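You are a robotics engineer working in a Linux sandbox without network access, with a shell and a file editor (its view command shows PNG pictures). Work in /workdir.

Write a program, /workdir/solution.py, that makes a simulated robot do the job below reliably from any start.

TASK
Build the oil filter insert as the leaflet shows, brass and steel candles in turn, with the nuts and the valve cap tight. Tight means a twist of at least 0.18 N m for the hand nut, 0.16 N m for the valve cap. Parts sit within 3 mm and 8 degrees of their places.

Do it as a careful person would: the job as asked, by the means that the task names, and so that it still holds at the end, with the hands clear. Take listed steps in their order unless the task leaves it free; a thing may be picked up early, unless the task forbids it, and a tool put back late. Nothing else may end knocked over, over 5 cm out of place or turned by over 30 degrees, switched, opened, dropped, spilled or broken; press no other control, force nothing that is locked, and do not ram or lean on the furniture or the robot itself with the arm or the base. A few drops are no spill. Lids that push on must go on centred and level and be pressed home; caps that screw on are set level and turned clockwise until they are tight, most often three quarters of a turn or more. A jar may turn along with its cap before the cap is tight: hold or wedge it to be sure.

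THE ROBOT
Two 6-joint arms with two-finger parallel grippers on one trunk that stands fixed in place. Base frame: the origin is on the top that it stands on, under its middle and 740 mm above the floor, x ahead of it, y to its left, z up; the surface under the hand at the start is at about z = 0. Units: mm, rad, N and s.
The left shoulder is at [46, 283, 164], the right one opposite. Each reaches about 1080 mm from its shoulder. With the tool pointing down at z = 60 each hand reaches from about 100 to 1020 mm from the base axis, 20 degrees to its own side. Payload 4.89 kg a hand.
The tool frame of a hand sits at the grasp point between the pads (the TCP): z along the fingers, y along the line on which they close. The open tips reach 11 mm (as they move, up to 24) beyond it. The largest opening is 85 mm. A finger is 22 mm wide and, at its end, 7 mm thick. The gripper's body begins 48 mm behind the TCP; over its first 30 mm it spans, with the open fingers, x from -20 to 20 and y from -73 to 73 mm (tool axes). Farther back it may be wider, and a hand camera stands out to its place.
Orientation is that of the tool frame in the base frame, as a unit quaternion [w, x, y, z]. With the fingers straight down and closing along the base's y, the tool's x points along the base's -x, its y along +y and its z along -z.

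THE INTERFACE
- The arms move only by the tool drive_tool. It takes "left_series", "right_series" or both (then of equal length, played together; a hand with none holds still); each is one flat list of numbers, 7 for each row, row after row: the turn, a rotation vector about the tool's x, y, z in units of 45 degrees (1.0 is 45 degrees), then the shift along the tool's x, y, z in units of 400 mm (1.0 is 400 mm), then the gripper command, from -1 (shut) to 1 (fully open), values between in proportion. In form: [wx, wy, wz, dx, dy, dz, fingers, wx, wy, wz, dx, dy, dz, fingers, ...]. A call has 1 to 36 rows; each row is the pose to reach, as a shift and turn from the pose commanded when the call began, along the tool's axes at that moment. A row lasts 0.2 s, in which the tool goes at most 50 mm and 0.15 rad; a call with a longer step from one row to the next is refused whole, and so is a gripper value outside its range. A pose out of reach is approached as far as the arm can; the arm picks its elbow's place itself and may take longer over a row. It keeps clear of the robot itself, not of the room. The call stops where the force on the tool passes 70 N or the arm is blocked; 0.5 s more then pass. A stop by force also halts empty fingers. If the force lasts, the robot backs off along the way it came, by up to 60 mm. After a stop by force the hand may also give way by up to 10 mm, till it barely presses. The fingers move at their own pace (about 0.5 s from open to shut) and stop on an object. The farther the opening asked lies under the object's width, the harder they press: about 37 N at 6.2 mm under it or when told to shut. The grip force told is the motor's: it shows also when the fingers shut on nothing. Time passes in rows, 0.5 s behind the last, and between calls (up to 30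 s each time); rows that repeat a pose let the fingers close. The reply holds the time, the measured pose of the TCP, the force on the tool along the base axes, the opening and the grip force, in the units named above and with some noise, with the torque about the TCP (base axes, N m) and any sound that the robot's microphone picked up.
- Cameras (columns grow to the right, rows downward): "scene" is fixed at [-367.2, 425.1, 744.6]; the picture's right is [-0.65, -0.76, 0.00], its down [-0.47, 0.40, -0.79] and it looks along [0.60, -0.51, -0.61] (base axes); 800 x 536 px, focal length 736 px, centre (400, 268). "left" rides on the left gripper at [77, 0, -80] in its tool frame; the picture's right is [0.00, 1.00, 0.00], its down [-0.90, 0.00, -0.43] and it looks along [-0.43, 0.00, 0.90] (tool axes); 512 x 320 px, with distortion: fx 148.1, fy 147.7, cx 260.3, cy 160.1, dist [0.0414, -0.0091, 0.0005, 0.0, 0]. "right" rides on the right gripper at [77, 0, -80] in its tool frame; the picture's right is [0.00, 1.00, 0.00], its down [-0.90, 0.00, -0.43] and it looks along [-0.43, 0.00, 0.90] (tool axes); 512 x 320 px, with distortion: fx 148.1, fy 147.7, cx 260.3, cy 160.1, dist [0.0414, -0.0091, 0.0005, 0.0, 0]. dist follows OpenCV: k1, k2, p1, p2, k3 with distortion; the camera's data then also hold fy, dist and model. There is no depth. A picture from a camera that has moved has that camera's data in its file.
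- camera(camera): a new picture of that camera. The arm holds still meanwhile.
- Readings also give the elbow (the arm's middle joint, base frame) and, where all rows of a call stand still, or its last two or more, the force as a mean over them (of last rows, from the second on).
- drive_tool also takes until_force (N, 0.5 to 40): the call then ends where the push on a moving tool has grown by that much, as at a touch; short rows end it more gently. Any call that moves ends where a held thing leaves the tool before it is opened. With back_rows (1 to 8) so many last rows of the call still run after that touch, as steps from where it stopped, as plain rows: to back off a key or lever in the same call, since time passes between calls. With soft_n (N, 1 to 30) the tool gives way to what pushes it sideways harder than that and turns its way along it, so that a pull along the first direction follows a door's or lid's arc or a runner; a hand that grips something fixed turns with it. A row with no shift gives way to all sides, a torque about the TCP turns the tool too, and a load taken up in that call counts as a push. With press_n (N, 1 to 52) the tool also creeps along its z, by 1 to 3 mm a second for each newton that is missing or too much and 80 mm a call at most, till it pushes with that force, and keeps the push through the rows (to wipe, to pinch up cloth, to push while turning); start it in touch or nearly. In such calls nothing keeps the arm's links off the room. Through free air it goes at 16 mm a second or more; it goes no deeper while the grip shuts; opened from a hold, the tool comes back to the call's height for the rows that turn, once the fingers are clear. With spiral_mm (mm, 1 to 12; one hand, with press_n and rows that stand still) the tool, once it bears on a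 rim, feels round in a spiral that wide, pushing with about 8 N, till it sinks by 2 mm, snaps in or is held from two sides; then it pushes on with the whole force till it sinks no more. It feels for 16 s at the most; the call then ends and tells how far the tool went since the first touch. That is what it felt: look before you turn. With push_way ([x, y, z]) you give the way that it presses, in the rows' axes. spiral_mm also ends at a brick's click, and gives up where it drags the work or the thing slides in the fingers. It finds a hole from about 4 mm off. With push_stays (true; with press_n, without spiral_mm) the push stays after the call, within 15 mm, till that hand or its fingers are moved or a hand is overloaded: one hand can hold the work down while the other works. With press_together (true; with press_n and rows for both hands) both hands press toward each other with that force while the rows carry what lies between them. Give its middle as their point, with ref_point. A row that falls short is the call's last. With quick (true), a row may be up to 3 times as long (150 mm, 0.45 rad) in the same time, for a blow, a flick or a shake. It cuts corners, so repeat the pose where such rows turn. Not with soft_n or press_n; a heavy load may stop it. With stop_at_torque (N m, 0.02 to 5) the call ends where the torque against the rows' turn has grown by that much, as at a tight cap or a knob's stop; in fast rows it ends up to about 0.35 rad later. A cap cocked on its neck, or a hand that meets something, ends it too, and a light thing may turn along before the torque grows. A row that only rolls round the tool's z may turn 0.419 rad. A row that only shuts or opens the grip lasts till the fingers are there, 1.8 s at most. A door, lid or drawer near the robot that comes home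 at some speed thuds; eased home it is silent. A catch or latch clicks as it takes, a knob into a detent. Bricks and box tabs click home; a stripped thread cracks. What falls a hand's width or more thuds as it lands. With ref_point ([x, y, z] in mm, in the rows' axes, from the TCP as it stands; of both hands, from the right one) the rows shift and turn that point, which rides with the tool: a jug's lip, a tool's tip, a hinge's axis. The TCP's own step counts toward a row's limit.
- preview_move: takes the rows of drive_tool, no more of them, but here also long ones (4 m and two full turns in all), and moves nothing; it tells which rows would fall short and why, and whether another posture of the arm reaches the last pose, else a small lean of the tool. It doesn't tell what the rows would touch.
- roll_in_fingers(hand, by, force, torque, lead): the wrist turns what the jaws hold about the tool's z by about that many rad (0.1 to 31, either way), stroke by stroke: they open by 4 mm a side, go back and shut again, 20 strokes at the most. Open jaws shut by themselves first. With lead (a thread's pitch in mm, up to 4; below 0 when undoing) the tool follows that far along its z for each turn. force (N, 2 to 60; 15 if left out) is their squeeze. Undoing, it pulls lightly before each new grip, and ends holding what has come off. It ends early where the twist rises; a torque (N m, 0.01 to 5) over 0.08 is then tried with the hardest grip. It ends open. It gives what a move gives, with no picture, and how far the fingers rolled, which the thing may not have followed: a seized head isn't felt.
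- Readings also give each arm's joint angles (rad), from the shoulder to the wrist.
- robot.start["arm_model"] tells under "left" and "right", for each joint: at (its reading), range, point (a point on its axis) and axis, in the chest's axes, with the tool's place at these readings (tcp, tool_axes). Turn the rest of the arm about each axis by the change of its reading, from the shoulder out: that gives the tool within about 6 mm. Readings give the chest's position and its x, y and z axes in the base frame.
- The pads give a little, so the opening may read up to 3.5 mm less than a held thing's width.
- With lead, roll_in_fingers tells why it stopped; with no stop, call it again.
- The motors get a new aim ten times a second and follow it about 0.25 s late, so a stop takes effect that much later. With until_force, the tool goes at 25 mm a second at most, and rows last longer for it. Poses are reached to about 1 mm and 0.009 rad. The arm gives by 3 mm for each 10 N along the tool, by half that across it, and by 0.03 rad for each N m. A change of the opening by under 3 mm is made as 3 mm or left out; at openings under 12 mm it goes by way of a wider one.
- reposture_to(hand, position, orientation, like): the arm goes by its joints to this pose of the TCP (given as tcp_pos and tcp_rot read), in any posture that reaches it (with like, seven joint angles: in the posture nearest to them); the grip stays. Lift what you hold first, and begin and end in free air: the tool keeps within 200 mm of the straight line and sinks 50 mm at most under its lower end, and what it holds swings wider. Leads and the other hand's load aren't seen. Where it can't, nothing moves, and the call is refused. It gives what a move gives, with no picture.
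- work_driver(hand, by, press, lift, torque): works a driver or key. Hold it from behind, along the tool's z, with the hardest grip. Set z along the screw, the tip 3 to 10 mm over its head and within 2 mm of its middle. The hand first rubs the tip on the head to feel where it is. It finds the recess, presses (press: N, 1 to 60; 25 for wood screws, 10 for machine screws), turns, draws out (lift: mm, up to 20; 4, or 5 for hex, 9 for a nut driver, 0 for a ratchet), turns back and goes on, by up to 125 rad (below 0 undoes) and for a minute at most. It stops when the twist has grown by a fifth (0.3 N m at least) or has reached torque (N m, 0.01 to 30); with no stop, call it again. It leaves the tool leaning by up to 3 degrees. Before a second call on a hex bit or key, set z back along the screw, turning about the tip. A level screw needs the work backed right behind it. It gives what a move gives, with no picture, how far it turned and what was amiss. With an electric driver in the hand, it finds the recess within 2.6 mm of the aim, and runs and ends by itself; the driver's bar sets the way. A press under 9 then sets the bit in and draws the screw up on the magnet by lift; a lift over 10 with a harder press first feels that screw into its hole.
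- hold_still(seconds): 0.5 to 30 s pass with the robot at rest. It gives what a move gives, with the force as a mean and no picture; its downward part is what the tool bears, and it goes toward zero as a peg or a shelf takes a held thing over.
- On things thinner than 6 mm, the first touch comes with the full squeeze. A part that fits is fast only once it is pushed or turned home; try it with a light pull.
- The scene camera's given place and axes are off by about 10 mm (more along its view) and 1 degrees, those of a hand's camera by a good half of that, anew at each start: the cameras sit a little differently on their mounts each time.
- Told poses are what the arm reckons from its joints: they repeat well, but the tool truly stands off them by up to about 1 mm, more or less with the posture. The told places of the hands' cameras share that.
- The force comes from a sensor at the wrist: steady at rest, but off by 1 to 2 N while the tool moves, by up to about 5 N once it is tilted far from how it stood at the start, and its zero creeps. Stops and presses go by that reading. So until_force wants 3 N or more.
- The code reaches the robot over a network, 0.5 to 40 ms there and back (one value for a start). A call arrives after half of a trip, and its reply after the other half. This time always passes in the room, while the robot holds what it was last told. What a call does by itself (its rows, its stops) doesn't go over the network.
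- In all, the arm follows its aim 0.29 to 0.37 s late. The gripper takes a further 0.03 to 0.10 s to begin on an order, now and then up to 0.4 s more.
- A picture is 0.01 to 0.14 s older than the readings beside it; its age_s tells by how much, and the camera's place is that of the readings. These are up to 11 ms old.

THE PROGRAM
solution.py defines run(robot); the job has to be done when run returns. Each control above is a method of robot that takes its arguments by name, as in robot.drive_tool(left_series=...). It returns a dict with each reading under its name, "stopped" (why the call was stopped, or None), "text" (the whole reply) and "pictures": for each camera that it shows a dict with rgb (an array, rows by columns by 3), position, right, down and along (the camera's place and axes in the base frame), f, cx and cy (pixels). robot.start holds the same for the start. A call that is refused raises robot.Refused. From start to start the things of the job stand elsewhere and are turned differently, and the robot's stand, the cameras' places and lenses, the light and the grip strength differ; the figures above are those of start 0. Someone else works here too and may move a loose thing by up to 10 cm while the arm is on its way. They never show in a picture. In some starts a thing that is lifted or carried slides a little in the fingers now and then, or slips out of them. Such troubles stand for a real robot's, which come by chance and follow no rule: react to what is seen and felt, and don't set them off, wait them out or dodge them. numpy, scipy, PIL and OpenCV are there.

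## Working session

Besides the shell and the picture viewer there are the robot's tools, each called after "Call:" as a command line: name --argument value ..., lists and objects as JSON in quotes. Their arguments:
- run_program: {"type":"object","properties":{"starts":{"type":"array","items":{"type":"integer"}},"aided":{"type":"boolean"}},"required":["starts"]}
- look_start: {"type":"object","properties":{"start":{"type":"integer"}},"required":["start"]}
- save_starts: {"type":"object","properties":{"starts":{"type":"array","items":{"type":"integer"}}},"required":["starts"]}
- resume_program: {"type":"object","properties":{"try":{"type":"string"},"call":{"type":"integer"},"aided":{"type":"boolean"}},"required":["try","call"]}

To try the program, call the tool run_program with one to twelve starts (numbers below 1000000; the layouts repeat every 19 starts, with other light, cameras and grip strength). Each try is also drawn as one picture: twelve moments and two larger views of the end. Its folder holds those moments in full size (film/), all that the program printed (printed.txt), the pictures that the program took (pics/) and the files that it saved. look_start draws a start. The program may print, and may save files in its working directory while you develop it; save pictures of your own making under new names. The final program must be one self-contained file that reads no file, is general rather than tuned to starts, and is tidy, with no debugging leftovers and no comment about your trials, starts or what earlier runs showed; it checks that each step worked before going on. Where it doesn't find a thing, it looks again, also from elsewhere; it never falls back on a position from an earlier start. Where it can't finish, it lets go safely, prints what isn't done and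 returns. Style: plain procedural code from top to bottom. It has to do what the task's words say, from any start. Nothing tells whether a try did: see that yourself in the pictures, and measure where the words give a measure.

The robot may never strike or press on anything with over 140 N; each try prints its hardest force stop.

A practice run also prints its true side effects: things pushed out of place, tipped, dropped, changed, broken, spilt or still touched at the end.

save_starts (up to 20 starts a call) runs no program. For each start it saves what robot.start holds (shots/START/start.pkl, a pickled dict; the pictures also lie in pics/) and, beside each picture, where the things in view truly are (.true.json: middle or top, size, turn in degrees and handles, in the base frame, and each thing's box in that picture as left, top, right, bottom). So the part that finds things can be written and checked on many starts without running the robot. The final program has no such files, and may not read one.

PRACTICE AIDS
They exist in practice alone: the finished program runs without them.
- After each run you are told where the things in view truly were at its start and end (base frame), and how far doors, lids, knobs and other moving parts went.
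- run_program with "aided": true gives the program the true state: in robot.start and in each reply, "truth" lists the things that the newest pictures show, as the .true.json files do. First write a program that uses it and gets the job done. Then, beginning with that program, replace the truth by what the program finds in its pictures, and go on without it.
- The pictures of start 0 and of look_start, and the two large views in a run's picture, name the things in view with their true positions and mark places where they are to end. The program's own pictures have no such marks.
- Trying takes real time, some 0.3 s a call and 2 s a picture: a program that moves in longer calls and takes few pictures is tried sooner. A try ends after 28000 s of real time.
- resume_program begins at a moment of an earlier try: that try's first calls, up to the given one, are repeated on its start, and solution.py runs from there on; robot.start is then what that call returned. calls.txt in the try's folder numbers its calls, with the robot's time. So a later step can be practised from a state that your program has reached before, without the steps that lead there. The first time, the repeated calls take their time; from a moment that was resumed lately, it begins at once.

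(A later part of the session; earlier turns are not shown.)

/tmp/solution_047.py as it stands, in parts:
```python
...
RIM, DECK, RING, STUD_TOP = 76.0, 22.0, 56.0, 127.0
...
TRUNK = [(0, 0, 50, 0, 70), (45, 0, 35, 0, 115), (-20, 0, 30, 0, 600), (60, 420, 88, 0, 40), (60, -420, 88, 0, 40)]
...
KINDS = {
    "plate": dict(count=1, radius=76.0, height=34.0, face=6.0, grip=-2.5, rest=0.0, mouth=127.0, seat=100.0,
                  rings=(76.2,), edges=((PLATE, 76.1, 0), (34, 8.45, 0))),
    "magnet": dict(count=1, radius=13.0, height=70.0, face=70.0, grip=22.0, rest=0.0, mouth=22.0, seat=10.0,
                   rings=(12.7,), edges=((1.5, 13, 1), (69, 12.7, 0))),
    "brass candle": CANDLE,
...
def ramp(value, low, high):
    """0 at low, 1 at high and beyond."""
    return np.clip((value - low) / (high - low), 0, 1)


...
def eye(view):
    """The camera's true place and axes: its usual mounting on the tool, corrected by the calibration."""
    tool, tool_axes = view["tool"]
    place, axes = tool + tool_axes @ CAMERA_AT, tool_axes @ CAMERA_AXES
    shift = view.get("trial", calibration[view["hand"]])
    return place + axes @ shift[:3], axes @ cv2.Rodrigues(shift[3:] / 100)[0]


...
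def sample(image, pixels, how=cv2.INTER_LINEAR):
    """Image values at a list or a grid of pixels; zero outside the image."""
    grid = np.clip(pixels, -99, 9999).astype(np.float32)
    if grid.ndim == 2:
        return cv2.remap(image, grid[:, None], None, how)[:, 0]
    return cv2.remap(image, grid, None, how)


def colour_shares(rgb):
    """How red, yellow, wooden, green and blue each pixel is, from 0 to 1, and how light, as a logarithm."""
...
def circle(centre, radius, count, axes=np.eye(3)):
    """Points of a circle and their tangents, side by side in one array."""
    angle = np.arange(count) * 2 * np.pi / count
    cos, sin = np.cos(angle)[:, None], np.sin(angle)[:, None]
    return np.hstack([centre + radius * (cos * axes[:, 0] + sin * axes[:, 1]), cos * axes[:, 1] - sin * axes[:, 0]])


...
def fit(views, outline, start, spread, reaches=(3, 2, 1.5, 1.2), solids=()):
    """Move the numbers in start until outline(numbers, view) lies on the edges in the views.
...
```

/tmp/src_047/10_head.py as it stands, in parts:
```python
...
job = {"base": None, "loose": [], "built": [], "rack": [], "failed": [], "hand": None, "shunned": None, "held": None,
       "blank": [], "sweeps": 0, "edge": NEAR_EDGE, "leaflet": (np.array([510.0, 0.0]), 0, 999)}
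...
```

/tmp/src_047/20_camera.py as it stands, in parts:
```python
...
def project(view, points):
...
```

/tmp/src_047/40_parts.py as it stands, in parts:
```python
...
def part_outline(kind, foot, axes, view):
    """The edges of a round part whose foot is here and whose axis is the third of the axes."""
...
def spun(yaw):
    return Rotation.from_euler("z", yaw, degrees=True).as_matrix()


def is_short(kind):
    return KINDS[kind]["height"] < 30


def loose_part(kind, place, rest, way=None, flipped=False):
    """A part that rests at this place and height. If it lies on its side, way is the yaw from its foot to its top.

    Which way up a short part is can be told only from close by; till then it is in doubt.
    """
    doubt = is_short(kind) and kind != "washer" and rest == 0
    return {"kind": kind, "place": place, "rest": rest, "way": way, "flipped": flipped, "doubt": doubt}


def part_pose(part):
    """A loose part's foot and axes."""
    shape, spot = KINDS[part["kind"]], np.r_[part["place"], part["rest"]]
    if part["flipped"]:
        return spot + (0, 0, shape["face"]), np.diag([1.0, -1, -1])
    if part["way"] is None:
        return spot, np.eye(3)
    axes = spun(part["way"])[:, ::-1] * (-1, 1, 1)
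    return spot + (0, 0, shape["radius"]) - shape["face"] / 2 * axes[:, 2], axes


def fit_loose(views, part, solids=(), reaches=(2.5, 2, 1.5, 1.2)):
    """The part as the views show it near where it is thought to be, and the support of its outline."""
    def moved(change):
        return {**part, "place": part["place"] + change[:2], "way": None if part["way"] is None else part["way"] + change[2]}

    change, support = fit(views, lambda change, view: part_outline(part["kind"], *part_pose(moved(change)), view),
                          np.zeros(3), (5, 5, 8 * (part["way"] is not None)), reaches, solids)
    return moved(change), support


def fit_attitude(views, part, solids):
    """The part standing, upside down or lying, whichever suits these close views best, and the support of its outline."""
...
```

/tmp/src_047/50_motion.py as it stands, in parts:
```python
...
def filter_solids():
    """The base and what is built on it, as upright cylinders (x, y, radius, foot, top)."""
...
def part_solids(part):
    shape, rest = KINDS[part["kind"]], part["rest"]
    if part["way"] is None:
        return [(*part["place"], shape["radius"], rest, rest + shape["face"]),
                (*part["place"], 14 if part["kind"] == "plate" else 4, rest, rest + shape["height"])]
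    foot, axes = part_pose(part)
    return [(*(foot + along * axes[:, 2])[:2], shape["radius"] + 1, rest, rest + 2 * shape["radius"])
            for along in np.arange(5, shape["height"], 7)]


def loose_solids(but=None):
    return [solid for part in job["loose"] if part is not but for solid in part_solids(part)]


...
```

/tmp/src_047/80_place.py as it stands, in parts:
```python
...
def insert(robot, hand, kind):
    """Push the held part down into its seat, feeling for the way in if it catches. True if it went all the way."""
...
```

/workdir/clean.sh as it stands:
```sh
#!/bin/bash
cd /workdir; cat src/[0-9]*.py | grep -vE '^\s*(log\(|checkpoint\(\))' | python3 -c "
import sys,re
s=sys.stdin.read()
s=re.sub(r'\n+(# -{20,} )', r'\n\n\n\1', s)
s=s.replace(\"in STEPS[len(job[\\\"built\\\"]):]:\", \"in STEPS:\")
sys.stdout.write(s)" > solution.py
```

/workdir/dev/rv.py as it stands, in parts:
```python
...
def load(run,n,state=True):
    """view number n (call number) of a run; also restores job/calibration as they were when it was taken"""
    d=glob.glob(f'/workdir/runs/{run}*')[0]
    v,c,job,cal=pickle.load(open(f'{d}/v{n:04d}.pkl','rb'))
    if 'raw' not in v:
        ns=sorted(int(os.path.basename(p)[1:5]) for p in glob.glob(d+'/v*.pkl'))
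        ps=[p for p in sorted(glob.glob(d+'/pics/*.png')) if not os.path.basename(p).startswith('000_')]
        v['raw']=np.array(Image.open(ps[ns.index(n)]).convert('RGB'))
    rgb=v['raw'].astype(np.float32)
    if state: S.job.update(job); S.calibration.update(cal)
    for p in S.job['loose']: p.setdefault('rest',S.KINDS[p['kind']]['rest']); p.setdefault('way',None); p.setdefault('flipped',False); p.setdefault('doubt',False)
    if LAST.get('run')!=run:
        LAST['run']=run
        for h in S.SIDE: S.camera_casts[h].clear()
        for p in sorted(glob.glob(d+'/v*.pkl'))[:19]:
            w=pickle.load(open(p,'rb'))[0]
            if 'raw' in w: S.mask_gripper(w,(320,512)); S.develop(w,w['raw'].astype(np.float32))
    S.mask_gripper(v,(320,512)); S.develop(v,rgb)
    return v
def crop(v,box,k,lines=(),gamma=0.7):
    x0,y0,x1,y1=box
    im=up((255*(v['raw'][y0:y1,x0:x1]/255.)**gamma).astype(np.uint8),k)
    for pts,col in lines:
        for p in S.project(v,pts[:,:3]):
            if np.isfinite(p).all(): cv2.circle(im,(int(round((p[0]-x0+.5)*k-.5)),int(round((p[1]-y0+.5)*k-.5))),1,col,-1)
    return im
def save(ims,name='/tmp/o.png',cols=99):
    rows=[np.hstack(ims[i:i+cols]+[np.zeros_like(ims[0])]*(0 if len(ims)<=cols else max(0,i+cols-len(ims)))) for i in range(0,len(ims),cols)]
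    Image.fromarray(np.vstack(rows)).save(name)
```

Call:
run_program --starts '[0,1,2,3,4,5,6,7,8,9]' --aided true

```text
start 0: the program ran to its end; ended at 355 s after 246 calls; force stops 0; side effects: none; picture: runs/048_start0/film.png
truly, at the start (base frame, mm): filter base middle [309.0, -119.0, 63.0], turned -96.0 degrees; magnet core middle [448.0, -292.0, 35.0], turned 142.0 degrees; brass filter candle middle [232.0, 3.0, 50.0], turned -91.0 degrees; steel filter candle middle [307.0, -290.0, 50.0], turned -99.0 degrees; brass filter candle middle [312.0, 20.0, 50.0], turned -65.0 degrees; steel filter candle middle [244.0, -238.0, 50.0], turned -105.0 degrees; brass filter candle middle [401.0, -8.0, 50.0], turned -94.0 degrees; steel filter candle middle [378.0, -308.0, 50.0], turned -68.0 degrees; spacer tube middle [508.0, -26.0, 39.0], turned -118.0 degrees; thick washer middle [455.0, -104.0, 16.0], turned -93.0 degrees; spacer tube middle [300.0, 65.0, 39.0], turned -61.0 degrees; thick washer middle [452.0, -159.0, 16.0], turned -93.0 degrees; spacer tube middle [325.0, 232.0, 39.0], turned -96.0 degrees; thick washer middle [449.0, -213.0, 16.0], turned -93.0 degrees; filter top plate middle [256.0, -448.0, 17.0], turned 154.0 degrees; valve poppet middle [186.0, 13.0, 8.0], turned -67.0 degrees
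truly, at the end (base frame, mm): filter base middle [309.0, -119.0, 63.0], turned -96.0 degrees; magnet core middle [310.0, -119.0, 45.0], turned -166.0 degrees; brass filter candle middle [314.0, -175.0, 60.0], turned 30.0 degrees; steel filter candle middle [357.0, -148.0, 33.0], turned 22.0 degrees; brass filter candle middle [356.0, -87.0, 60.0], turned -29.0 degrees; steel filter candle middle [244.0, -238.0, 50.0], turned -105.0 degrees; brass filter candle middle [259.0, -95.0, 60.0], turned -122.0 degrees; steel filter candle middle [256.0, -133.0, 60.0], turned -121.0 degrees; spacer tube middle [508.0, -26.0, 39.0], turned -118.0 degrees; thick washer middle [455.0, -104.0, 16.0], turned -93.0 degrees; spacer tube middle [313.0, -142.0, 61.0], turned -63.0 degrees; thick washer middle [452.0, -159.0, 16.0], turned -93.0 degrees; spacer tube middle [325.0, 232.0, 39.0], turned -96.0 degrees; thick washer middle [449.0, -213.0, 16.0], turned -93.0 degrees; filter top plate middle [256.0, -448.0, 17.0], turned 154.0 degrees; valve poppet middle [186.0, 13.0, 8.0], turned -67.0 degrees
[('steel candle', [357.0, -148.0, 33.0], 90), ('spacer', [313.0, -142.0, 61.0], 0)]

start 1: the program ran to its end; ended at 517 s after 339 calls; force stops 0; side effects: none; picture: runs/048_start1/film.png
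truly, at the start (base frame, mm): filter base middle [315.0, -125.0, 63.0], turned -92.0 degrees; magnet core middle [442.0, -328.0, 35.0], turned -25.0 degrees; brass filter candle middle [321.0, 41.0, 50.0], turned -96.0 degrees; steel filter candle middle [168.0, -228.0, 50.0], turned -120.0 degrees; brass filter candle middle [347.0, -14.0, 50.0], turned -89.0 degrees; steel filter candle middle [311.0, -252.0, 50.0], turned -102.0 degrees; brass filter candle middle [371.0, 43.0, 50.0], turned -103.0 degrees; steel filter candle middle [378.0, -261.0, 50.0], turned -96.0 degrees; spacer tube middle [480.0, 71.0, 39.0], turned -98.0 degrees; thick washer middle [460.0, -9.0, 16.0], turned -87.0 degrees; spacer tube middle [499.0, 134.0, 39.0], turned -104.0 degrees; thick washer middle [462.0, -64.0, 16.0], turned -87.0 degrees; spacer tube middle [357.0, 106.0, 39.0], turned -84.0 degrees; thick washer middle [465.0, -119.0, 16.0], turned -87.0 degrees; filter top plate middle [287.0, -375.0, 17.0], turned -91.0 degrees; valve poppet middle [614.0, 79.0, 8.0], turned 114.0 degrees
truly, at the end (base frame, mm): filter base middle [315.0, -125.0, 63.0], turned -92.0 degrees; magnet core middle [314.0, -125.0, 45.0], turned -19.0 degrees; brass filter candle middle [323.0, -180.0, 60.0], turned 28.0 degrees; steel filter candle middle [338.0, -308.0, 11.0], turned -131.0 degrees; brass filter candle middle [263.0, -104.0, 60.0], turned -168.0 degrees; steel filter candle middle [184.0, 117.0, 11.0], turned 134.0 degrees; brass filter candle middle [360.0, -90.0, 60.0], turned 84.0 degrees; steel filter candle middle [261.0, -142.0, 60.0], turned -119.0 degrees; spacer tube middle [480.0, 71.0, 39.0], turned -98.0 degrees; thick washer middle [460.0, -9.0, 16.0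], turned -87.0 degrees; spacer tube middle [499.0, 134.0, 39.0], turned -104.0 degrees; thick washer middle [462.0, -64.0, 16.0], turned -87.0 degrees; spacer tube middle [305.0, -161.0, 61.0], turned -122.0 degrees; thick washer middle [465.0, -119.0, 16.0], turned -87.0 degrees; filter top plate middle [287.0, -376.0, 17.0], turned -91.0 degrees; valve poppet middle [614.0, 79.0, 8.0], turned 114.0 degrees
[('spacer', [305.0, -161.0, 61.0], 0)]

start 2: the program ran to its end; ended at 389 s after 264 calls; force stops 0; side effects: none; picture: runs/048_start2/film.png
truly, at the start (base frame, mm): filter base middle [300.0, 75.0, 63.0], turned 3.0 degrees; magnet core middle [262.0, -112.0, 35.0], turned -62.0 degrees; brass filter candle middle [168.0, 73.0, 50.0], turned -104.0 degrees; steel filter candle middle [191.0, 28.0, 50.0], turned -96.0 degrees; brass filter candle middle [302.0, 234.0, 50.0], turned -123.0 degrees; steel filter candle middle [302.0, -61.0, 50.0], turned -56.0 degrees; brass filter candle middle [399.0, 216.0, 50.0], turned -66.0 degrees; steel filter candle middle [405.0, -89.0, 50.0], turned -112.0 degrees; spacer tube middle [330.0, 339.0, 39.0], turned -114.0 degrees; thick washer middle [454.0, 109.0, 16.0], turned -97.0 degrees; spacer tube middle [389.0, 368.0, 39.0], turned -59.0 degrees; thick washer middle [447.0, 54.0, 16.0], turned -97.0 degrees; spacer tube middle [378.0, 262.0, 39.0], turned -95.0 degrees; thick washer middle [440.0, 0.0, 16.0], turned -97.0 degrees; filter top plate middle [191.0, -253.0, 17.0], turned -134.0 degrees; valve poppet middle [83.0, 108.0, 8.0], turned -20.0 degrees
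truly, at the end (base frame, mm): filter base middle [300.0, 75.0, 63.0], turned 3.0 degrees; magnet core middle [300.0, 74.0, 45.0], turned -64.0 degrees; brass filter candle middle [360.0, 86.0, 60.0], turned 177.0 degrees; steel filter candle middle [245.0, 81.0, 60.0], turned -45.0 degrees; brass filter candle middle [257.0, 116.0, 60.0], turned -128.0 degrees; steel filter candle middle [322.0, 23.0, 60.0], turned -157.0 degrees; brass filter candle middle [284.0, 21.0, 60.0], turned 102.0 degrees; steel filter candle middle [334.0, 120.0, 60.0], turned 2.0 degrees; spacer tube middle [330.0, 339.0, 39.0], turned -114.0 degrees; thick washer middle [454.0, 109.0, 16.0], turned -97.0 degrees; spacer tube middle [309.0, 106.0, 34.0], turned -104.0 degrees; thick washer middle [447.0, 54.0, 16.0], turned -97.0 degrees; spacer tube middle [297.0, 132.0, 61.0], turned -60.0 degrees; thick washer middle [440.0, 0.0, 16.0], turned -97.0 degrees; filter top plate middle [191.0, -253.0, 17.0], turned -134.0 degrees; valve poppet middle [83.0, 108.0, 8.0], turned -20.0 degrees
[('spacer', [309.0, 106.0, 34.0], 86)]

start 3: the program ran to its end; ended at 337 s after 244 calls; force stops 0; side effects: none; picture: runs/048_start3/film.png
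truly, at the start (base frame, mm): filter base middle [282.0, -138.0, 63.0], turned -91.0 degrees; magnet core middle [443.0, -393.0, 35.0], turned -163.0 degrees; brass filter candle middle [121.0, -124.0, 50.0], turned -117.0 degrees; steel filter candle middle [238.0, -274.0, 50.0], turned -111.0 degrees; brass filter candle middle [275.0, -28.0, 50.0], turned -60.0 degrees; steel filter candle middle [309.0, -289.0, 50.0], turned -67.0 degrees; brass filter candle middle [387.0, 44.0, 50.0], turned -81.0 degrees; steel filter candle middle [352.0, -272.0, 50.0], turned -93.0 degrees; spacer tube middle [454.0, 52.0, 39.0], turned -114.0 degrees; thick washer middle [433.0, -105.0, 16.0], turned -82.0 degrees; spacer tube middle [313.0, 177.0, 39.0], turned -74.0 degrees; thick washer middle [441.0, -159.0, 16.0], turned -82.0 degrees; spacer tube middle [478.0, 93.0, 39.0], turned -82.0 degrees; thick washer middle [448.0, -214.0, 16.0], turned -82.0 degrees; filter top plate middle [303.0, -435.0, 17.0], turned -25.0 degrees; valve poppet middle [311.0, 242.0, 8.0], turned -58.0 degrees
truly, at the end (base frame, mm): filter base middle [282.0, -138.0, 63.0], turned -91.0 degrees; magnet core middle [282.0, -138.0, 45.0], turned -147.0 degrees; brass filter candle middle [121.0, -124.0, 50.0], turned -117.0 degrees; steel filter candle middle [238.0, -274.0, 50.0], turned -111.0 degrees; brass filter candle middle [275.0, -28.0, 50.0], turned -60.0 degrees; steel filter candle middle [309.0, -289.0, 50.0], turned -67.0 degrees; brass filter candle middle [188.0, -117.0, 25.0], turned -120.0 degrees; steel filter candle middle [346.0, -126.0, 72.0], turned -104.0 degrees; spacer tube middle [120.0, 82.0, 9.0], turned 24.0 degrees; thick washer middle [433.0, -105.0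, 16.0], turned -82.0 degrees; spacer tube middle [371.0, -248.0, 9.0], turned 36.0 degrees; thick washer middle [441.0, -159.0, 16.0], turned -82.0 degrees; spacer tube middle [478.0, 93.0, 39.0], turned -82.0 degrees; thick washer middle [448.0, -214.0, 16.0], turned -82.0 degrees; filter top plate middle [303.0, -435.0, 17.0], turned -25.0 degrees; valve poppet middle [311.0, 242.0, 8.0], turned -58.0 degrees
[('brass candle', [187.0, -118.0, 25.0], 111), ('steel candle', [346.0, -126.0, 72.0], 0)]

start 4: the program ran to its end; ended at 306 s after 225 calls; force stops 0; side effects: none; picture: runs/048_start4/film.png
truly, at the start (base frame, mm): filter base middle [332.0, -110.0, 63.0], turned -92.0 degrees; magnet core middle [469.0, -304.0, 35.0], turned -77.0 degrees; brass filter candle middle [209.0, -90.0, 50.0], turned -72.0 degrees; steel filter candle middle [216.0, -133.0, 50.0], turned -71.0 degrees; brass filter candle middle [318.0, 7.0, 50.0], turned -93.0 degrees; steel filter candle middle [183.0, -185.0, 50.0], turned -66.0 degrees; brass filter candle middle [376.0, 0.0, 50.0], turned -61.0 degrees; steel filter candle middle [356.0, -274.0, 50.0], turned -122.0 degrees; spacer tube middle [517.0, 52.0, 39.0], turned -54.0 degrees; thick washer middle [462.0, -59.0, 16.0], turned -90.0 degrees; spacer tube middle [455.0, 108.0, 39.0], turned -71.0 degrees; thick washer middle [462.0, -114.0, 16.0], turned -90.0 degrees; spacer tube middle [312.0, 174.0, 39.0], turned -87.0 degrees; thick washer middle [462.0, -169.0, 16.0], turned -90.0 degrees; filter top plate middle [341.0, -394.0, 17.0], turned 11.0 degrees; valve poppet middle [453.0, 177.0, 8.0], turned 114.0 degrees
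truly, at the end (base frame, mm): filter base middle [332.0, -110.0, 63.0], turned -92.0 degrees; magnet core middle [341.0, -100.0, 57.0], turned -58.0 degrees; brass filter candle middle [207.0, -90.0, 50.0], turned -73.0 degrees; steel filter candle middle [216.0, -133.0, 50.0], turned -71.0 degrees; brass filter candle middle [318.0, 7.0, 50.0], turned -93.0 degrees; steel filter candle middle [183.0, -185.0, 50.0], turned -66.0 degrees; brass filter candle middle [364.0, -130.0, 72.0], turned 147.0 degrees; steel filter candle middle [224.0, -48.0, 11.0], turned -168.0 degrees; spacer tube middle [517.0, 52.0, 39.0], turned -54.0 degrees; thick washer middle [462.0, -59.0, 16.0], turned -90.0 degrees; spacer tube middle [455.0, 108.0, 39.0], turned -71.0 degrees; thick washer middle [462.0, -114.0, 16.0], turned -90.0 degrees; spacer tube middle [408.0, -126.0, 39.0], turned -101.0 degrees; thick washer middle [462.0, -169.0, 16.0], turned -90.0 degrees; filter top plate middle [341.0, -394.0, 17.0], turned 11.0 degrees; valve poppet middle [453.0, 177.0, 8.0], turned 114.0 degrees
[('magnet', [341.0, -100.0, 57.0], 0), ('brass candle', [364.0, -130.0, 72.0], 0), ('spacer', [408.0, -126.0, 39.0], 21)]

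start 5: the program ran to its end; ended at 963 s after 727 calls; force stops 0; side effects: none; picture: runs/048_start5/film.png
truly, at the start (base frame, mm): filter base middle [309.0, -67.0, 63.0], turned -81.0 degrees; magnet core middle [115.0, -231.0, 35.0], turned -56.0 degrees; steel filter candle middle [290.0, -255.0, 50.0], turned -106.0 degrees; brass filter candle middle [342.0, 67.0, 50.0], turned -68.0 degrees; steel filter candle middle [263.0, -190.0, 50.0], turned -121.0 degrees; brass filter candle middle [406.0, 55.0, 50.0], turned -82.0 degrees; steel filter candle middle [376.0, -224.0, 50.0], turned -93.0 degrees; spacer tube middle [293.0, 102.0, 39.0], turned -104.0 degrees; thick washer middle [467.0, -17.0, 16.0], turned -91.0 degrees; spacer tube middle [455.0, 157.0, 39.0], turned -64.0 degrees; thick washer middle [466.0, -72.0, 16.0], turned -91.0 degrees; spacer tube middle [491.0, 159.0, 39.0], turned -93.0 degrees; thick washer middle [465.0, -127.0, 16.0], turned -91.0 degrees; filter top plate middle [363.0, -391.0, 17.0], turned -43.0 degrees; valve spring middle [450.0, 94.0, 10.0], turned -118.0 degrees; hand nut middle [239.0, 383.0, 7.0], turned -113.0 degrees
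truly, at the end (base frame, mm): filter base middle [309.0, -67.0, 63.0], turned -81.0 degrees; magnet core middle [309.0, -67.0, 45.0], turned -110.0 degrees; brass filter candle middle [328.0, -120.0, 60.0], turned -43.0 degrees; steel filter candle middle [468.0, -198.0, 16.0], turned -6.0 degrees; brass filter candle middle [254.0, -57.0, 60.0], turned 14.0 degrees; steel filter candle middle [453.0, -53.0, 11.0], turned -175.0 degrees; brass filter candle middle [346.0, -25.0, 60.0], turned -154.0 degrees; steel filter candle middle [414.0, 100.0, 11.0], turned -29.0 degrees; spacer tube middle [304.0, -100.0, 61.0], turned -129.0 degrees; thick washer middle [476.0, -14.0, 16.0], turned -88.0 degrees; spacer tube middle [455.0, 157.0, 39.0], turned -64.0 degrees; thick washer middle [494.0, -73.0, 2.0], turned -90.0 degrees; spacer tube middle [491.0, 159.0, 39.0], turned -93.0 degrees; thick washer middle [473.0, -128.0, 10.0], turned -88.0 degrees; filter top plate middle [363.0, -391.0, 17.0], turned -43.0 degrees; valve poppet middle [150.0, -38.0, 8.0], turned -153.0 degrees
[('spacer', [304.0, -100.0, 61.0], 0), ('steel candle', [468.0, -198.0, 16.0], 97)]

start 6: the program ran to its end; ended at 431 s after 320 calls; force stops 0; side effects: none; picture: runs/048_start6/film.png
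truly, at the start (base frame, mm): filter base middle [281.0, -145.0, 63.0], turned 93.0 degrees; magnet core middle [401.0, -330.0, 35.0], turned -30.0 degrees; brass filter candle middle [139.0, -122.0, 50.0], turned -70.0 degrees; steel filter candle middle [144.0, -198.0, 50.0], turned -88.0 degrees; brass filter candle middle [341.0, 30.0, 50.0], turned -107.0 degrees; steel filter candle middle [397.0, -193.0, 50.0], turned -108.0 degrees; brass filter candle middle [275.0, 70.0, 50.0], turned -84.0 degrees; steel filter candle middle [343.0, -280.0, 50.0], turned -74.0 degrees; spacer tube middle [528.0, 21.0, 39.0], turned -67.0 degrees; thick washer middle [464.0, -55.0, 16.0], turned -93.0 degrees; spacer tube middle [326.0, 148.0, 39.0], turned -123.0 degrees; thick washer middle [462.0, -110.0, 16.0], turned -93.0 degrees; spacer tube middle [350.0, 81.0, 39.0], turned -92.0 degrees; thick washer middle [459.0, -165.0, 16.0], turned -93.0 degrees; filter top plate middle [256.0, -399.0, 17.0], turned 13.0 degrees; valve poppet middle [477.0, 237.0, 8.0], turned 19.0 degrees
truly, at the end (base frame, mm): filter base middle [281.0, -145.0, 63.0], turned 93.0 degrees; magnet core middle [280.0, -145.0, 45.0], turned -24.0 degrees; brass filter candle middle [239.0, -182.0, 60.0], turned 57.0 degrees; steel filter candle middle [144.0, -198.0, 50.0], turned -88.0 degrees; brass filter candle middle [310.0, -158.0, 72.0], turned -153.0 degrees; steel filter candle middle [219.0, -132.0, 72.0], turned -94.0 degrees; brass filter candle middle [269.0, -90.0, 60.0], turned -128.0 degrees; steel filter candle middle [370.0, 68.0, 11.0], turned -56.0 degrees; spacer tube middle [528.0, 21.0, 39.0], turned -67.0 degrees; spacer tube middle [189.0, -51.0, 9.0],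 turned -141.0 degrees; thick washer middle [462.0, -111.0, 16.0], turned -93.0 degrees; spacer tube middle [240.0, -11.0, 9.0], turned -121.0 degrees; thick washer middle [459.0, -166.0, 16.0], turned -93.0 degrees; filter top plate middle [256.0, -399.0, 17.0], turned 13.0 degrees; valve poppet middle [477.0, 237.0, 8.0], turned 19.0 degrees; valve spring middle [341.0, 221.0, 10.0], turned -71.0 degrees
[('brass candle', [310.0, -158.0, 72.0], 0), ('steel candle', [219.0, -132.0, 72.0], 0)]

start 7: the program ran to its end; ended at 401 s after 300 calls; force stops 0; side effects: none; picture: runs/048_start7/film.png
truly, at the start (base frame, mm): filter base middle [333.0, -28.0, 63.0], turned -95.0 degrees; magnet core middle [210.0, -47.0, 35.0], turned 121.0 degrees; brass filter candle middle [200.0, 76.0, 50.0], turned -69.0 degrees; steel filter candle middle [190.0, -104.0, 50.0], turned -84.0 degrees; brass filter candle middle [272.0, 84.0, 50.0], turned -71.0 degrees; steel filter candle middle [271.0, -141.0, 50.0], turned -59.0 degrees; brass filter candle middle [354.0, 126.0, 50.0], turned -94.0 degrees; steel filter candle middle [432.0, -154.0, 50.0], turned -105.0 degrees; spacer tube middle [509.0, 167.0, 39.0], turned -60.0 degrees; thick washer middle [478.0, 44.0, 16.0], turned -91.0 degrees; spacer tube middle [420.0, 164.0, 39.0], turned -75.0 degrees; thick washer middle [478.0, -10.0, 16.0], turned -91.0 degrees; spacer tube middle [344.0, 166.0, 39.0], turned -74.0 degrees; thick washer middle [477.0, -65.0, 16.0], turned -91.0 degrees; filter top plate middle [207.0, -296.0, 17.0], turned -75.0 degrees; valve poppet middle [326.0, 391.0, 8.0], turned -108.0 degrees
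truly, at the end (base frame, mm): filter base middle [333.0, -28.0, 63.0], turned -95.0 degrees; magnet core middle [333.0, -27.0, 45.0], turned 133.0 degrees; brass filter candle middle [337.0, -83.0, 60.0], turned 8.0 degrees; steel filter candle middle [305.0, -124.0, 24.0], turned -8.0 degrees; brass filter candle middle [283.0, -3.0, 60.0], turned -39.0 degrees; steel filter candle middle [271.0, -141.0, 50.0], turned -59.0 degrees; brass filter candle middle [380.0, 4.0, 60.0], turned -135.0 degrees; steel filter candle middle [432.0, -154.0, 50.0], turned -105.0 degrees; spacer tube middle [451.0, -44.0, 17.0], turned -23.0 degrees; thick washer middle [479.0, 45.0, 16.0], turned -91.0 degrees; spacer tube middle [241.0, -74.0, 39.0], turned 63.0 degrees; thick washer middle [479.0, -10.0, 16.0], turned -91.0 degrees; spacer tube middle [247.0, 62.0, 9.0], turned 12.0 degrees; thick washer middle [478.0, -65.0, 16.0], turned -90.0 degrees; filter top plate middle [207.0, -296.0, 17.0], turned -75.0 degrees; valve poppet middle [326.0, 391.0, 8.0], turned -108.0 degrees
[('steel candle', [305.0, -124.0, 24.0], 110), ('spacer', [451.0, -44.0, 17.0], 77)]

start 8: the program ran to its end; ended at 429 s after 303 calls; force stops 0; side effects: none; picture: runs/048_start8/film.png
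truly, at the start (base frame, mm): filter base middle [283.0, -122.0, 63.0], turned -92.0 degrees; magnet core middle [447.0, -296.0, 35.0], turned 61.0 degrees; brass filter candle middle [237.0, -4.0, 50.0], turned -111.0 degrees; steel filter candle middle [240.0, -259.0, 50.0], turned -122.0 degrees; brass filter candle middle [301.0, 20.0, 50.0], turned -71.0 degrees; steel filter candle middle [304.0, -250.0, 50.0], turned -69.0 degrees; brass filter candle middle [299.0, 65.0, 50.0], turned -65.0 degrees; steel filter candle middle [317.0, -300.0, 50.0], turned -94.0 degrees; spacer tube middle [391.0, 96.0, 39.0], turned -97.0 degrees; thick washer middle [414.0, -106.0, 16.0], turned -83.0 degrees; spacer tube middle [453.0, 133.0, 39.0], turned -71.0 degrees; thick washer middle [420.0, -161.0, 16.0], turned -83.0 degrees; spacer tube middle [366.0, 220.0, 39.0], turned -80.0 degrees; thick washer middle [427.0, -215.0, 16.0], turned -83.0 degrees; filter top plate middle [261.0, -429.0, 17.0], turned 117.0 degrees; valve poppet middle [291.0, 135.0, 8.0], turned -2.0 degrees
truly, at the end (base frame, mm): filter base middle [283.0, -122.0, 63.0], turned -92.0 degrees; magnet core middle [282.0, -122.0, 45.0], turned 64.0 degrees; brass filter candle middle [231.0, -101.0, 60.0], turned -160.0 degrees; steel filter candle middle [240.0, -259.0, 50.0], turned -122.0 degrees; brass filter candle middle [327.0, -87.0, 60.0], turned 135.0 degrees; steel filter candle middle [304.0, -250.0, 50.0], turned -69.0 degrees; brass filter candle middle [291.0, -177.0, 60.0], turned -22.0 degrees; steel filter candle middle [266.0, -55.0, 72.0], turned 25.0 degrees; spacer tube middle [153.0, 57.0, 9.0], turned -159.0 degrees; thick washer middle [414.0, -106.0, 16.0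], turned -83.0 degrees; spacer tube middle [270.0, -156.0, 61.0], turned 35.0 degrees; thick washer middle [420.0, -161.0, 16.0], turned -83.0 degrees; spacer tube middle [209.0, -278.0, 9.0], turned 157.0 degrees; thick washer middle [427.0, -215.0, 16.0], turned -83.0 degrees; filter top plate middle [261.0, -429.0, 17.0], turned 117.0 degrees; valve poppet middle [291.0, 135.0, 8.0], turned -2.0 degrees
[('steel candle', [266.0, -55.0, 72.0], 0), ('spacer', [270.0, -156.0, 61.0], 0)]

start 9: the program ran to its end; ended at 660 s after 444 calls; force stops 0; side effects: none; picture: runs/048_start9/film.png
truly, at the start (base frame, mm): filter base middle [330.0, -14.0, 63.0], turned -97.0 degrees; magnet core middle [322.0, -291.0, 35.0], turned -40.0 degrees; brass filter candle middle [188.0, 108.0, 50.0], turned -73.0 degrees; steel filter candle middle [310.0, -203.0, 50.0], turned -77.0 degrees; brass filter candle middle [280.0, 117.0, 50.0], turned -92.0 degrees; steel filter candle middle [226.0, -152.0, 50.0], turned -60.0 degrees; brass filter candle middle [295.0, 165.0, 50.0], turned -68.0 degrees; steel filter candle middle [421.0, -184.0, 50.0], turned -81.0 degrees; spacer tube middle [393.0, 95.0, 39.0], turned -98.0 degrees; thick washer middle [465.0, 30.0, 16.0], turned -90.0 degrees; spacer tube middle [489.0, 131.0, 39.0], turned -77.0 degrees; thick washer middle [465.0, -25.0, 16.0], turned -90.0 degrees; spacer tube middle [449.0, 300.0, 39.0], turned -89.0 degrees; thick washer middle [465.0, -80.0, 16.0], turned -90.0 degrees; filter top plate middle [187.0, -273.0, 17.0], turned -86.0 degrees; valve poppet middle [238.0, 222.0, 8.0], turned 123.0 degrees
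truly, at the end (base frame, mm): filter base middle [330.0, -14.0, 63.0], turned -97.0 degrees; magnet core middle [330.0, -13.0, 45.0], turned -68.0 degrees; brass filter candle middle [280.0, 12.0, 60.0], turned 1.0 degrees; steel filter candle middle [368.0, -56.0, 60.0], turned 34.0 degrees; brass filter candle middle [333.0, -70.0, 60.0], turned -42.0 degrees; steel filter candle middle [347.0, 39.0, 60.0], turned -129.0 degrees; brass filter candle middle [378.0, 17.0, 60.0], turned 155.0 degrees; steel filter candle middle [276.0, -26.0, 60.0], turned -32.0 degrees; spacer tube middle [239.0, 77.0, 9.0], turned 5.0 degrees; thick washer middle [465.0, 30.0, 16.0], turned -90.0 degrees; spacer tube middle [444.0, -54.0, 18.0], turned -143.0 degrees; thick washer middle [465.0, -25.0, 16.0], turned -90.0 degrees; spacer tube middle [309.0, 38.0, 61.0], turned -90.0 degrees; thick washer middle [465.0, -80.0, 16.0], turned -90.0 degrees; filter top plate middle [187.0, -273.0, 17.0], turned -86.0 degrees; valve poppet middle [238.0, 222.0, 8.0], turned 123.0 degrees
[('spacer', [444.0, -54.0, 18.0], 75)]
```

```bash
cd /workdir && ./clean.sh && cat > dev/samp.py <<'E'
import sys; sys.path.insert(0,'/workdir/dev')
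from rv import *
def samples(run='048'):
    for d in sorted(glob.glob(f'/workdir/runs/{run}_start*')):
        if not os.path.exists(d+'/samples.pkl'): continue
        ns=sorted(int(os.path.basename(p)[1:5]) for p in glob.glob(d+'/v*.pkl'))
        for kind,c0,c1,c2,(c,t),k in pickle.load(open(d+'/samples.pkl','rb')):
            yield os.path.basename(d),kind,[n for n in ns if c0<n<=c1],[n for n in ns if c1<n<=c2],c,t,k
if __name__=='__main__':
    ims=[]
    for run,kind,a,b,c,t,k in samples():
        print(run,kind,a,b,c-np.r_[load(run,a[0]) and S.job['base'][:2],0],t,k)
        v=load(run,(b or a)[1]); p=S.project(v,c[None])[0].astype(int)
        x0,y0=np.clip(p[0]-64,0,512-128),np.clip(p[1]-64,0,320-128)
        ims.append(crop(v,(x0,y0,x0+128,y0+128),2,[(c[None],(255,0,255))],0.8))
    save(ims,'/tmp/o.png',5)
E
python dev/samp.py
```

```text
048_start0 steel candle [186, 189, 192, 195] [200, 203, 206, 209] [ 46.97 -28.48  33.  ] 90 0
048_start0 spacer [223, 226, 229, 232] [237, 240, 243, 246] [  2.97 -22.48  61.  ] 0 1
048_start1 spacer [224, 227, 230, 233] [238, 241, 244, 247] [-10.42 -36.35  61.  ] 0 0
048_start2 spacer [241, 244, 247, 250] [255, 258, 261, 264] [ 8.19 31.64 34.  ] 86 0
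048_start3 brass candle [110, 113, 116, 119] [124, 127, 130, 133] [-94.92  20.23  25.  ] 111 0
048_start3 steel candle [147, 150, 153, 156] [161, 164, 167, 170] [64.08 12.23 72.  ] 0 1
048_start4 magnet [91, 94, 97, 100] [105, 108, 111, 114] [ 8.79  9.45 57.  ] 0 0
048_start4 brass candle [128, 131, 134, 137] [142, 145, 148, 151] [ 31.79 -20.55  72.  ] 0 1
048_start4 spacer [202, 205, 208, 211] [216, 219, 222, 225] [ 75.79 -16.55  39.  ] 21 2
048_start5 spacer [626, 629, 632, 635] [640, 643, 646, 649] [ -5.66 -33.08  61.  ] 0 0
048_start5 steel candle [704, 707, 710, 713] [718, 721, 724, 727] [ 158.34 -131.08   16.  ] 97 1
048_start6 brass candle [148, 151, 154, 157] [162, 165, 168, 171] [ 28.73 -12.85  72.  ] 0 0
048_start6 steel candle [260, 263, 266, 269] [274, 277, 280, 283] [-62.27  13.15  72.  ] 0 1
048_start7 steel candle [166, 169, 172, 175] [180, 183, 186, 189] [-27.48 -96.68  24.  ] 110 0
048_start7 spacer [277, 280, 283, 286] [291, 294, 297, 300] [118.52 -16.68  17.  ] 77 1
048_start8 steel candle [167, 170, 173, 176] [181, 184, 187, 190] [-17.68  67.11  72.  ] 0 0
048_start8 spacer [280, 283, 286, 289] [294, 297, 300, 303] [-13.68 -33.89  61.  ] 0 1
048_start9 spacer [421, 424, 427, 430] [435, 438, 441, 444] [113.48 -39.89  18.  ] 75 0
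```

View /tmp/o.png

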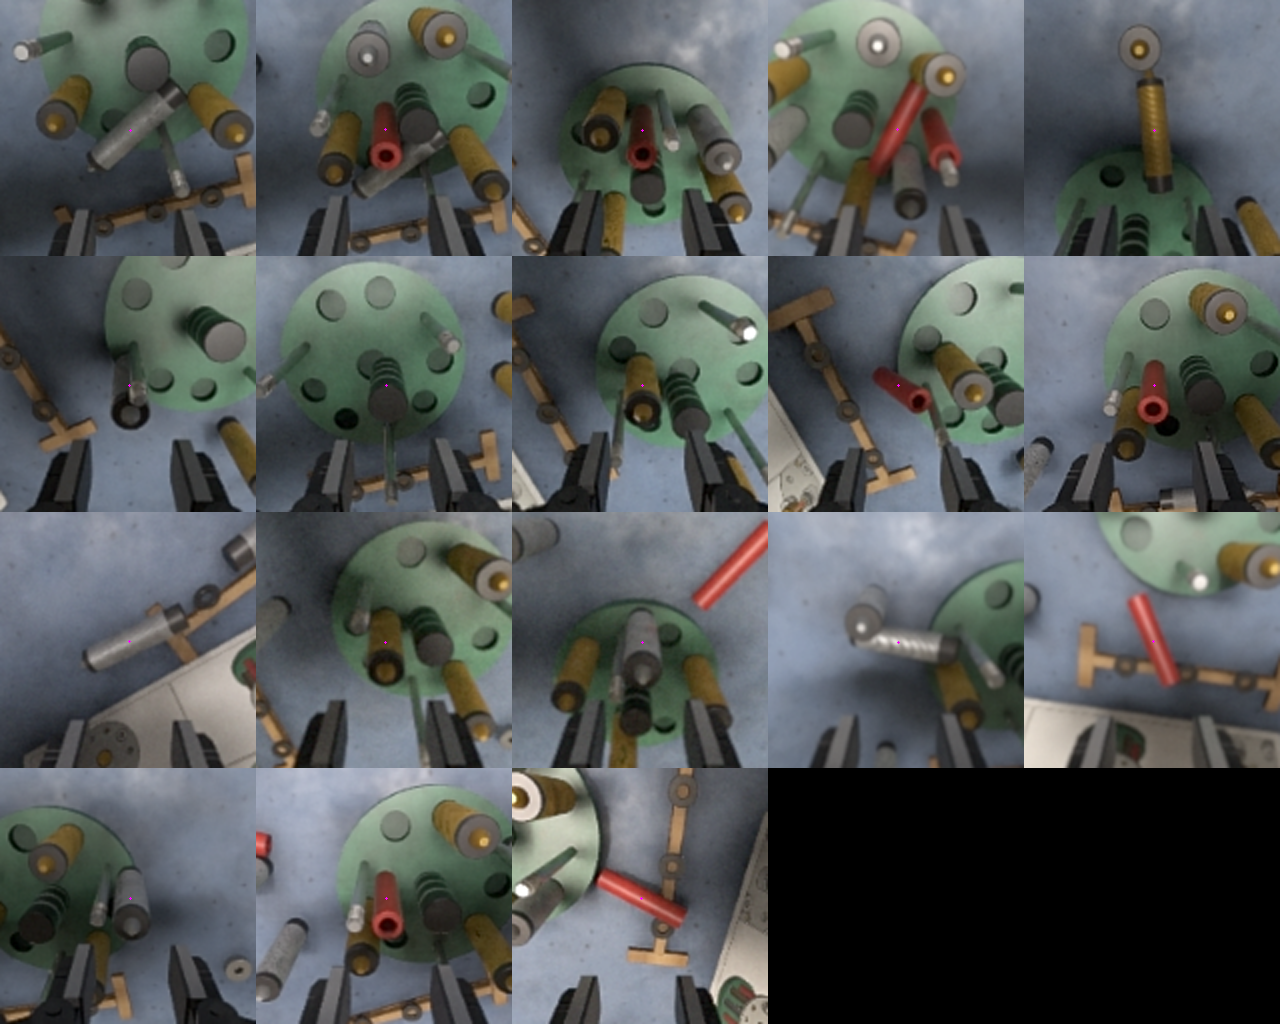

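```bash
cd /workdir && python - <<'E'
import re
p='src/40_parts.py'; s=open(p).read()
s=s.replace('''def loose_part(kind, place, rest, way=None, flipped=False):
    """A part that rests at this place and height. If it lies on its side, way is the yaw from its foot to its top.

    Which way up a short part is can be told only from close by; till then it is in doubt.
    """
    doubt = is_short(kind) and kind != "washer" and rest == 0
    return {"kind": kind, "place": place, "rest": rest, "way": way, "flipped": flipped, "doubt": doubt}
''','''def is_long(kind):
    return KINDS[kind]["height"] > 50


def loose_part(kind, place, rest, way=None, flipped=False, slope=0.0):
    """A part that rests at this place and height. If it lies or leans, way and slope lead from its foot to its top.

    Which way up a short part is can be told only from close by; till then it is in doubt.
    """
    doubt = is_short(kind) and kind != "washer" and rest == 0
    return {"kind": kind, "place": place, "rest": rest, "way": way, "slope": slope, "flipped": flipped, "doubt": doubt}


def is_propped(part):
    """Whether a long part has fallen on or against something."""
    return is_long(part["kind"]) and part["rest"] != 0
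''')
s=s.replace('''    axes = spun(part["way"])[:, ::-1] * (-1, 1, 1)
''','''    axes = Rotation.from_euler("ZY", (part["way"], 90 - part["slope"]), degrees=True).as_matrix()
''')
s=s.replace('''    def moved(change):
        return {**part, "place": part["place"] + change[:2], "way": None if part["way"] is None else part["way"] + change[2]}

    change, support = fit(views, lambda change, view: part_outline(part["kind"], *part_pose(moved(change)), view),
                          np.zeros(3), (5, 5, 8 * (part["way"] is not None)), reaches, solids)
''','''    def moved(change):
        return {**part, "place": part["place"] + change[:2], "way": part["way"] + change[2] if lying else None,
                "slope": part["slope"] + change[3], "rest": part["rest"] + change[4]}

    lying = part["way"] is not None
    free = lying and is_propped(part) and len(views) > 1
    change, support = fit(views, lambda change, view: part_outline(part["kind"], *part_pose(moved(change)), view),
                          np.zeros(5), (5, 5, 8 * lying, 8 * free, 5 * free), reaches, solids)
''')
s+='''

# ---------------------------------------------------------------- long parts that have fallen on or against something

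def clues(view, kind, known):
    """Four maps of a view: where neither the gripper nor a known thing is, and there the kind's colour and the edges' ways."""
    clear = view["free"].copy()
    for x, y, radius, foot, top in known:
        corners = project(view, np.vstack([circle((x, y, z), radius + 1.5, 12)[:, :3] for z in (foot, top)]))
        cv2.fillConvexPoly(clear, cv2.convexHull(np.clip(corners, -2000, 2000).round().astype(np.int32)), 0)
    shares = colour_shares(view["rgb"].astype(np.float32))
    grey = ramp(shares["red"] + shares["yellow"] + shares["wood"], 0.7, 0.3) * ramp(shares["blue"], 1.1, 0.5)
    colour = {"brass candle": shares["yellow"], "spacer": shares["red"], "steel candle": grey * (1 - shares["green"]),
              "magnet": grey * np.maximum(1 - shares["green"], ramp(shares["light"], -0.2, -0.6))}[kind]
    dx, dy = cv2.Scharr(view["tone"], -1, 1, 0) / 32, cv2.Scharr(view["tone"], -1, 0, 1) / 32
    xx, yy, xy = (dx * dx).sum(2), (dy * dy).sum(2), (dx * dy).sum(2)
    maps = np.dstack([np.ones_like(clear), colour, (xx - yy) / (xx + yy + 50), 2 * xy / (xx + yy + 50)])
    return cv2.GaussianBlur((maps * clear[..., None]).astype(np.float32), (0, 0), 0.8)


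def likeness(views, maps, kind, middles, axes):
    """For each of many poses of a long part: how well its body shows its colour and its flanks lie on edges."""
    spine = middles[:, None] + np.linspace(-0.4, 0.4, 5)[:, None] * KINDS[kind]["face"] * axes[:, None]
    colour, edges = np.zeros((2, len(middles), 2))
    for view, clue in zip(views, maps):
        aside = np.cross(axes, eye(view)[0] - middles)[:, None]
        aside *= KINDS[kind]["radius"] / np.linalg.norm(aside, axis=2, keepdims=True)
        left, right = project(view, spine + aside), project(view, spine - aside)
        twice = 2 * np.arctan2((left - right)[..., 1], (left - right)[..., 0])
        colour += sample(clue, (left + right) / 2)[..., :2].sum(1)
        flanks = sample(clue, left) + sample(clue, right)
        edges += np.dstack([flanks[..., 0], flanks[..., 2] * np.cos(twice) + flanks[..., 3] * np.sin(twice)]).sum(1) / 2
    return colour[:, 1] / (colour[:, 0] + len(views)) * (0.1 + edges[:, 1] / (edges[:, 0] + len(views)))


def guess_propped(views, kind, middle, half):
    """The likeliest poses of a long part in a window of the table, in any attitude: the best of many guesses, refined."""
    shape, chance = KINDS[kind], np.random.default_rng(job["sweeps"])
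    maps = [clues(view, kind, filter_solids()[1:] + loose_solids() + TRUNK) for view in views]
    places = middle + chance.uniform(-half, half, (30000, 2))
    ways, slopes = chance.uniform(0, 2 * np.pi, 30000), np.radians(chance.uniform(-30, 120, 30000).clip(0, 90))
    axes = np.column_stack([np.cos(ways) * np.cos(slopes), np.sin(ways) * np.cos(slopes), np.sin(slopes)])
    # At first each guess has its lower end on the table or on the base.
    ground = DECK * (np.linalg.norm(places - shape["face"] / 2 * axes[:, :2] - job["base"][:2], axis=1) < RIM)
    middles = np.column_stack([places, ground + shape["radius"] * np.cos(slopes) + shape["face"] / 2 * np.sin(slopes)])
    for noise in (5, 3, 2, 1, 0):
        order = np.argsort(-likeness(views, maps, kind, middles, axes))
        best = order[np.sort(np.unique(middles[order] // 12, axis=0, return_index=True)[1])[:int(12 + 60 * noise)]]
        middles, axes = (np.repeat(array[best], 30 if noise else 1, axis=0) for array in (middles, axes))
        middles, axes = middles + chance.normal(0, noise, middles.shape), axes + chance.normal(0, noise / 30, axes.shape)
        axes /= np.linalg.norm(axes, axis=1, keepdims=True)
    return [loose_part(kind, at[:2], at[2] - shape["radius"], np.degrees(np.arctan2(y, x)), False, np.degrees(np.arcsin(z)))
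            for at, (x, y, z) in zip(middles, axes)]


def end_for_end(part):
    return {**part, "way": part["way"] + 180, "slope": -part["slope"]}


def fit_propped(views, guesses):
    """The guess, either way round, whose outline suits the views best once it is fitted, and its support."""
    solids = filter_solids() + loose_solids()
    fits = [fit_loose(views, part, solids, (4, 3, 2, 1.5, 1.2)) for guess in guesses for part in (guess, end_for_end(guess))]
    return max(fits, key=lambda found: found[1])
'''
open(p,'w').write(s)
p='src/50_motion.py'; s=open(p).read()
s=s.replace('''    return [(*(foot + along * axes[:, 2])[:2], shape["radius"] + 1, rest, rest + 2 * shape["radius"])
            for along in np.arange(5, shape["height"], 7)]
''','''    spine = foot + np.arange(5, shape["height"], 7)[:, None] * axes[:, 2]
    return [(x, y, shape["radius"] + 1, z - shape["radius"], z + shape["radius"]) for x, y, z in spine]
''')
open(p,'w').write(s)
E
./build.sh dev/tail.py; sed -i "s/p.setdefault('doubt',False)/p.setdefault('doubt',False); p.setdefault('slope',0.0)/" dev/rv.py
cat > dev/t_prop.py <<'E'
from samp import *
import time
S.log=lambda *a:None
from scipy.spatial.transform import Rotation
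assert np.allclose(S.spun(30)[:, ::-1]*(-1,1,1), Rotation.from_euler("ZY",(30,90),degrees=True).as_matrix())
def desc(p):
    f,ax=S.part_pose(p); return f+ax[:,2]*S.KINDS[p['kind']]['height']/2, np.degrees(np.arccos(ax[2,2]))
for run,kind,a,b,c,t,k in samples():
    va=[load(run,n) for n in a]; vb=[load(run,n) for n in b]
    mid=S.job['base'][:2] if np.linalg.norm(c[:2]-S.job['base'][:2])<130 else c[:2]+(-50,40)
    t0=time.time(); g=S.guess_propped(va,kind,mid,135); t1=time.time()
    errs=[np.linalg.norm(desc(p)[0]-c) for p in g]
    p,s=S.fit_propped(va,g[:6]); t2=time.time()
    q,s2=S.fit_propped(va+vb,[p])
    print(run[4:],kind[:6],k,'errs',np.array(errs[:6]).round(),'| %.2f'%s,(desc(p)[0]-c).round(1),'| %.2f'%s2,(desc(q)[0]-c).round(1),'tilt %.0f/%d'%(desc(q)[1],t),'t %.1f %.1f'%(t1-t0,t2-t1))
E
cd dev && python t_prop.py; cd .. && cp /tmp/solution_047.py /tmp/keep.py
```

```text
start0 steel  0 errs [ 3.  4.  3. 17.  4. 14.] | 0.87 [ 0.6 -0.2  0.5] | 0.82 [ 0.7 -0.3  0.3] tilt 91/90 t 0.3 0.9
start0 spacer 1 errs [ 7. 12.  4.  8.  9. 14.] | 0.84 [ 1.  -0.6  0.6] | 0.86 [ 1.  -0.6  0.3] tilt 0/0 t 0.3 0.7
start1 spacer 0 errs [ 5. 14.  3. 15. 11. 19.] | 0.85 [ 0.2 -0.   0.8] | 0.85 [ 0.3 -0.1  0.7] tilt 0/0 t 0.3 0.8
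start2 spacer 0 errs [13. 16. 13.  3. 16. 17.] | 0.70 [ 1.3 -0.6  0.5] | 0.78 [ 0.6 -0.4  0.1] tilt 86/86 t 0.3 0.7
start3 brass  0 errs [5. 4. 5. 4. 4. 4.] | 0.58 [-7.3 -0.3 -7.1] | 0.68 [1.6 0.3 0.4] tilt 68/111 t 0.3 0.9
start3 steel  1 errs [ 15. 164.  18. 162. 178. 165.] | 0.78 [-0.4 -0.8  0.4] | 0.78 [-0.2 -0.5  0.4] tilt 0/0 t 0.3 0.9
start4 magnet 0 errs [ 8.  5. 17.  9. 19.  6.] | 0.82 [  0.   -0.1 -11.3] | 0.79 [  0.1  -0.1 -12.3] tilt 180/0 t 0.3 0.6
start4 brass  1 errs [ 2. 16. 18. 11. 16. 11.] | 0.76 [ 0.6 -0.3  0. ] | 0.77 [ 0.6 -0.4  0.1] tilt 0/0 t 0.3 0.9
start4 spacer 2 errs [ 2.  4.  8. 16. 29. 10.] | 0.71 [ 1.2  0.9 -0.5] | 0.81 [0.9 0.7 0.1] tilt 20/21 t 0.3 0.8
start5 spacer 0 errs [12.  8.  3. 12. 19. 12.] | 0.87 [ 0.7 -0.  -0.1] | 0.88 [ 0.6 -0.1  0.1] tilt 0/0 t 0.3 0.8
start5 steel  1 errs [ 9. 13.  3. 13.  7. 15.] | 0.58 [1.1 1.1 0.5] | 0.58 [1.  1.1 0.4] tilt 82/97 t 0.3 1.1
start6 brass  0 errs [ 3.  8.  7.  8.  4. 18.] | 0.79 [ 0.3 -0.6 -0.2] | 0.81 [ 0.1 -0.6  0.1] tilt 0/0 t 0.3 0.9
start6 steel  1 errs [ 2.  6.  1.  8. 15. 22.] | 0.87 [ 0.1 -0.4 -0.3] | 0.79 [ 0.3 -0.4  0. ] tilt 0/0 t 0.3 1.0
start7 steel  0 errs [ 8.  8. 10.  7.  9. 26.] | 0.69 [-1.2  0.3 -0.4] | 0.73 [-0.9  0.4  0.4] tilt 110/110 t 0.3 0.9
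start7 spacer 1 errs [ 5.  8.  6.  9.  8. 11.] | 0.76 [-0.9  1.1  0.9] | 0.80 [-0.1  1.2  0.1] tilt 101/77 t 0.3 0.8
start8 steel  0 errs [12.  9.  3. 20.  8.  7.] | 0.81 [1.1 0.2 0.8] | 0.80 [0.9 0.4 0.5] tilt 0/0 t 0.3 0.9
start8 spacer 1 errs [15. 12. 11.  4.  4.  3.] | 0.90 [ 0.3 -0.1  0.6] | 0.88 [ 0.3 -0.2  0.4] tilt 0/0 t 0.3 0.8
start9 spacer 0 errs [ 5. 16. 22. 11.  4. 14.] | 0.94 [0.3 0.5 0.8] | 0.90 [1.2 0.3 1.1] tilt 104/75 t 0.3 0.7
```

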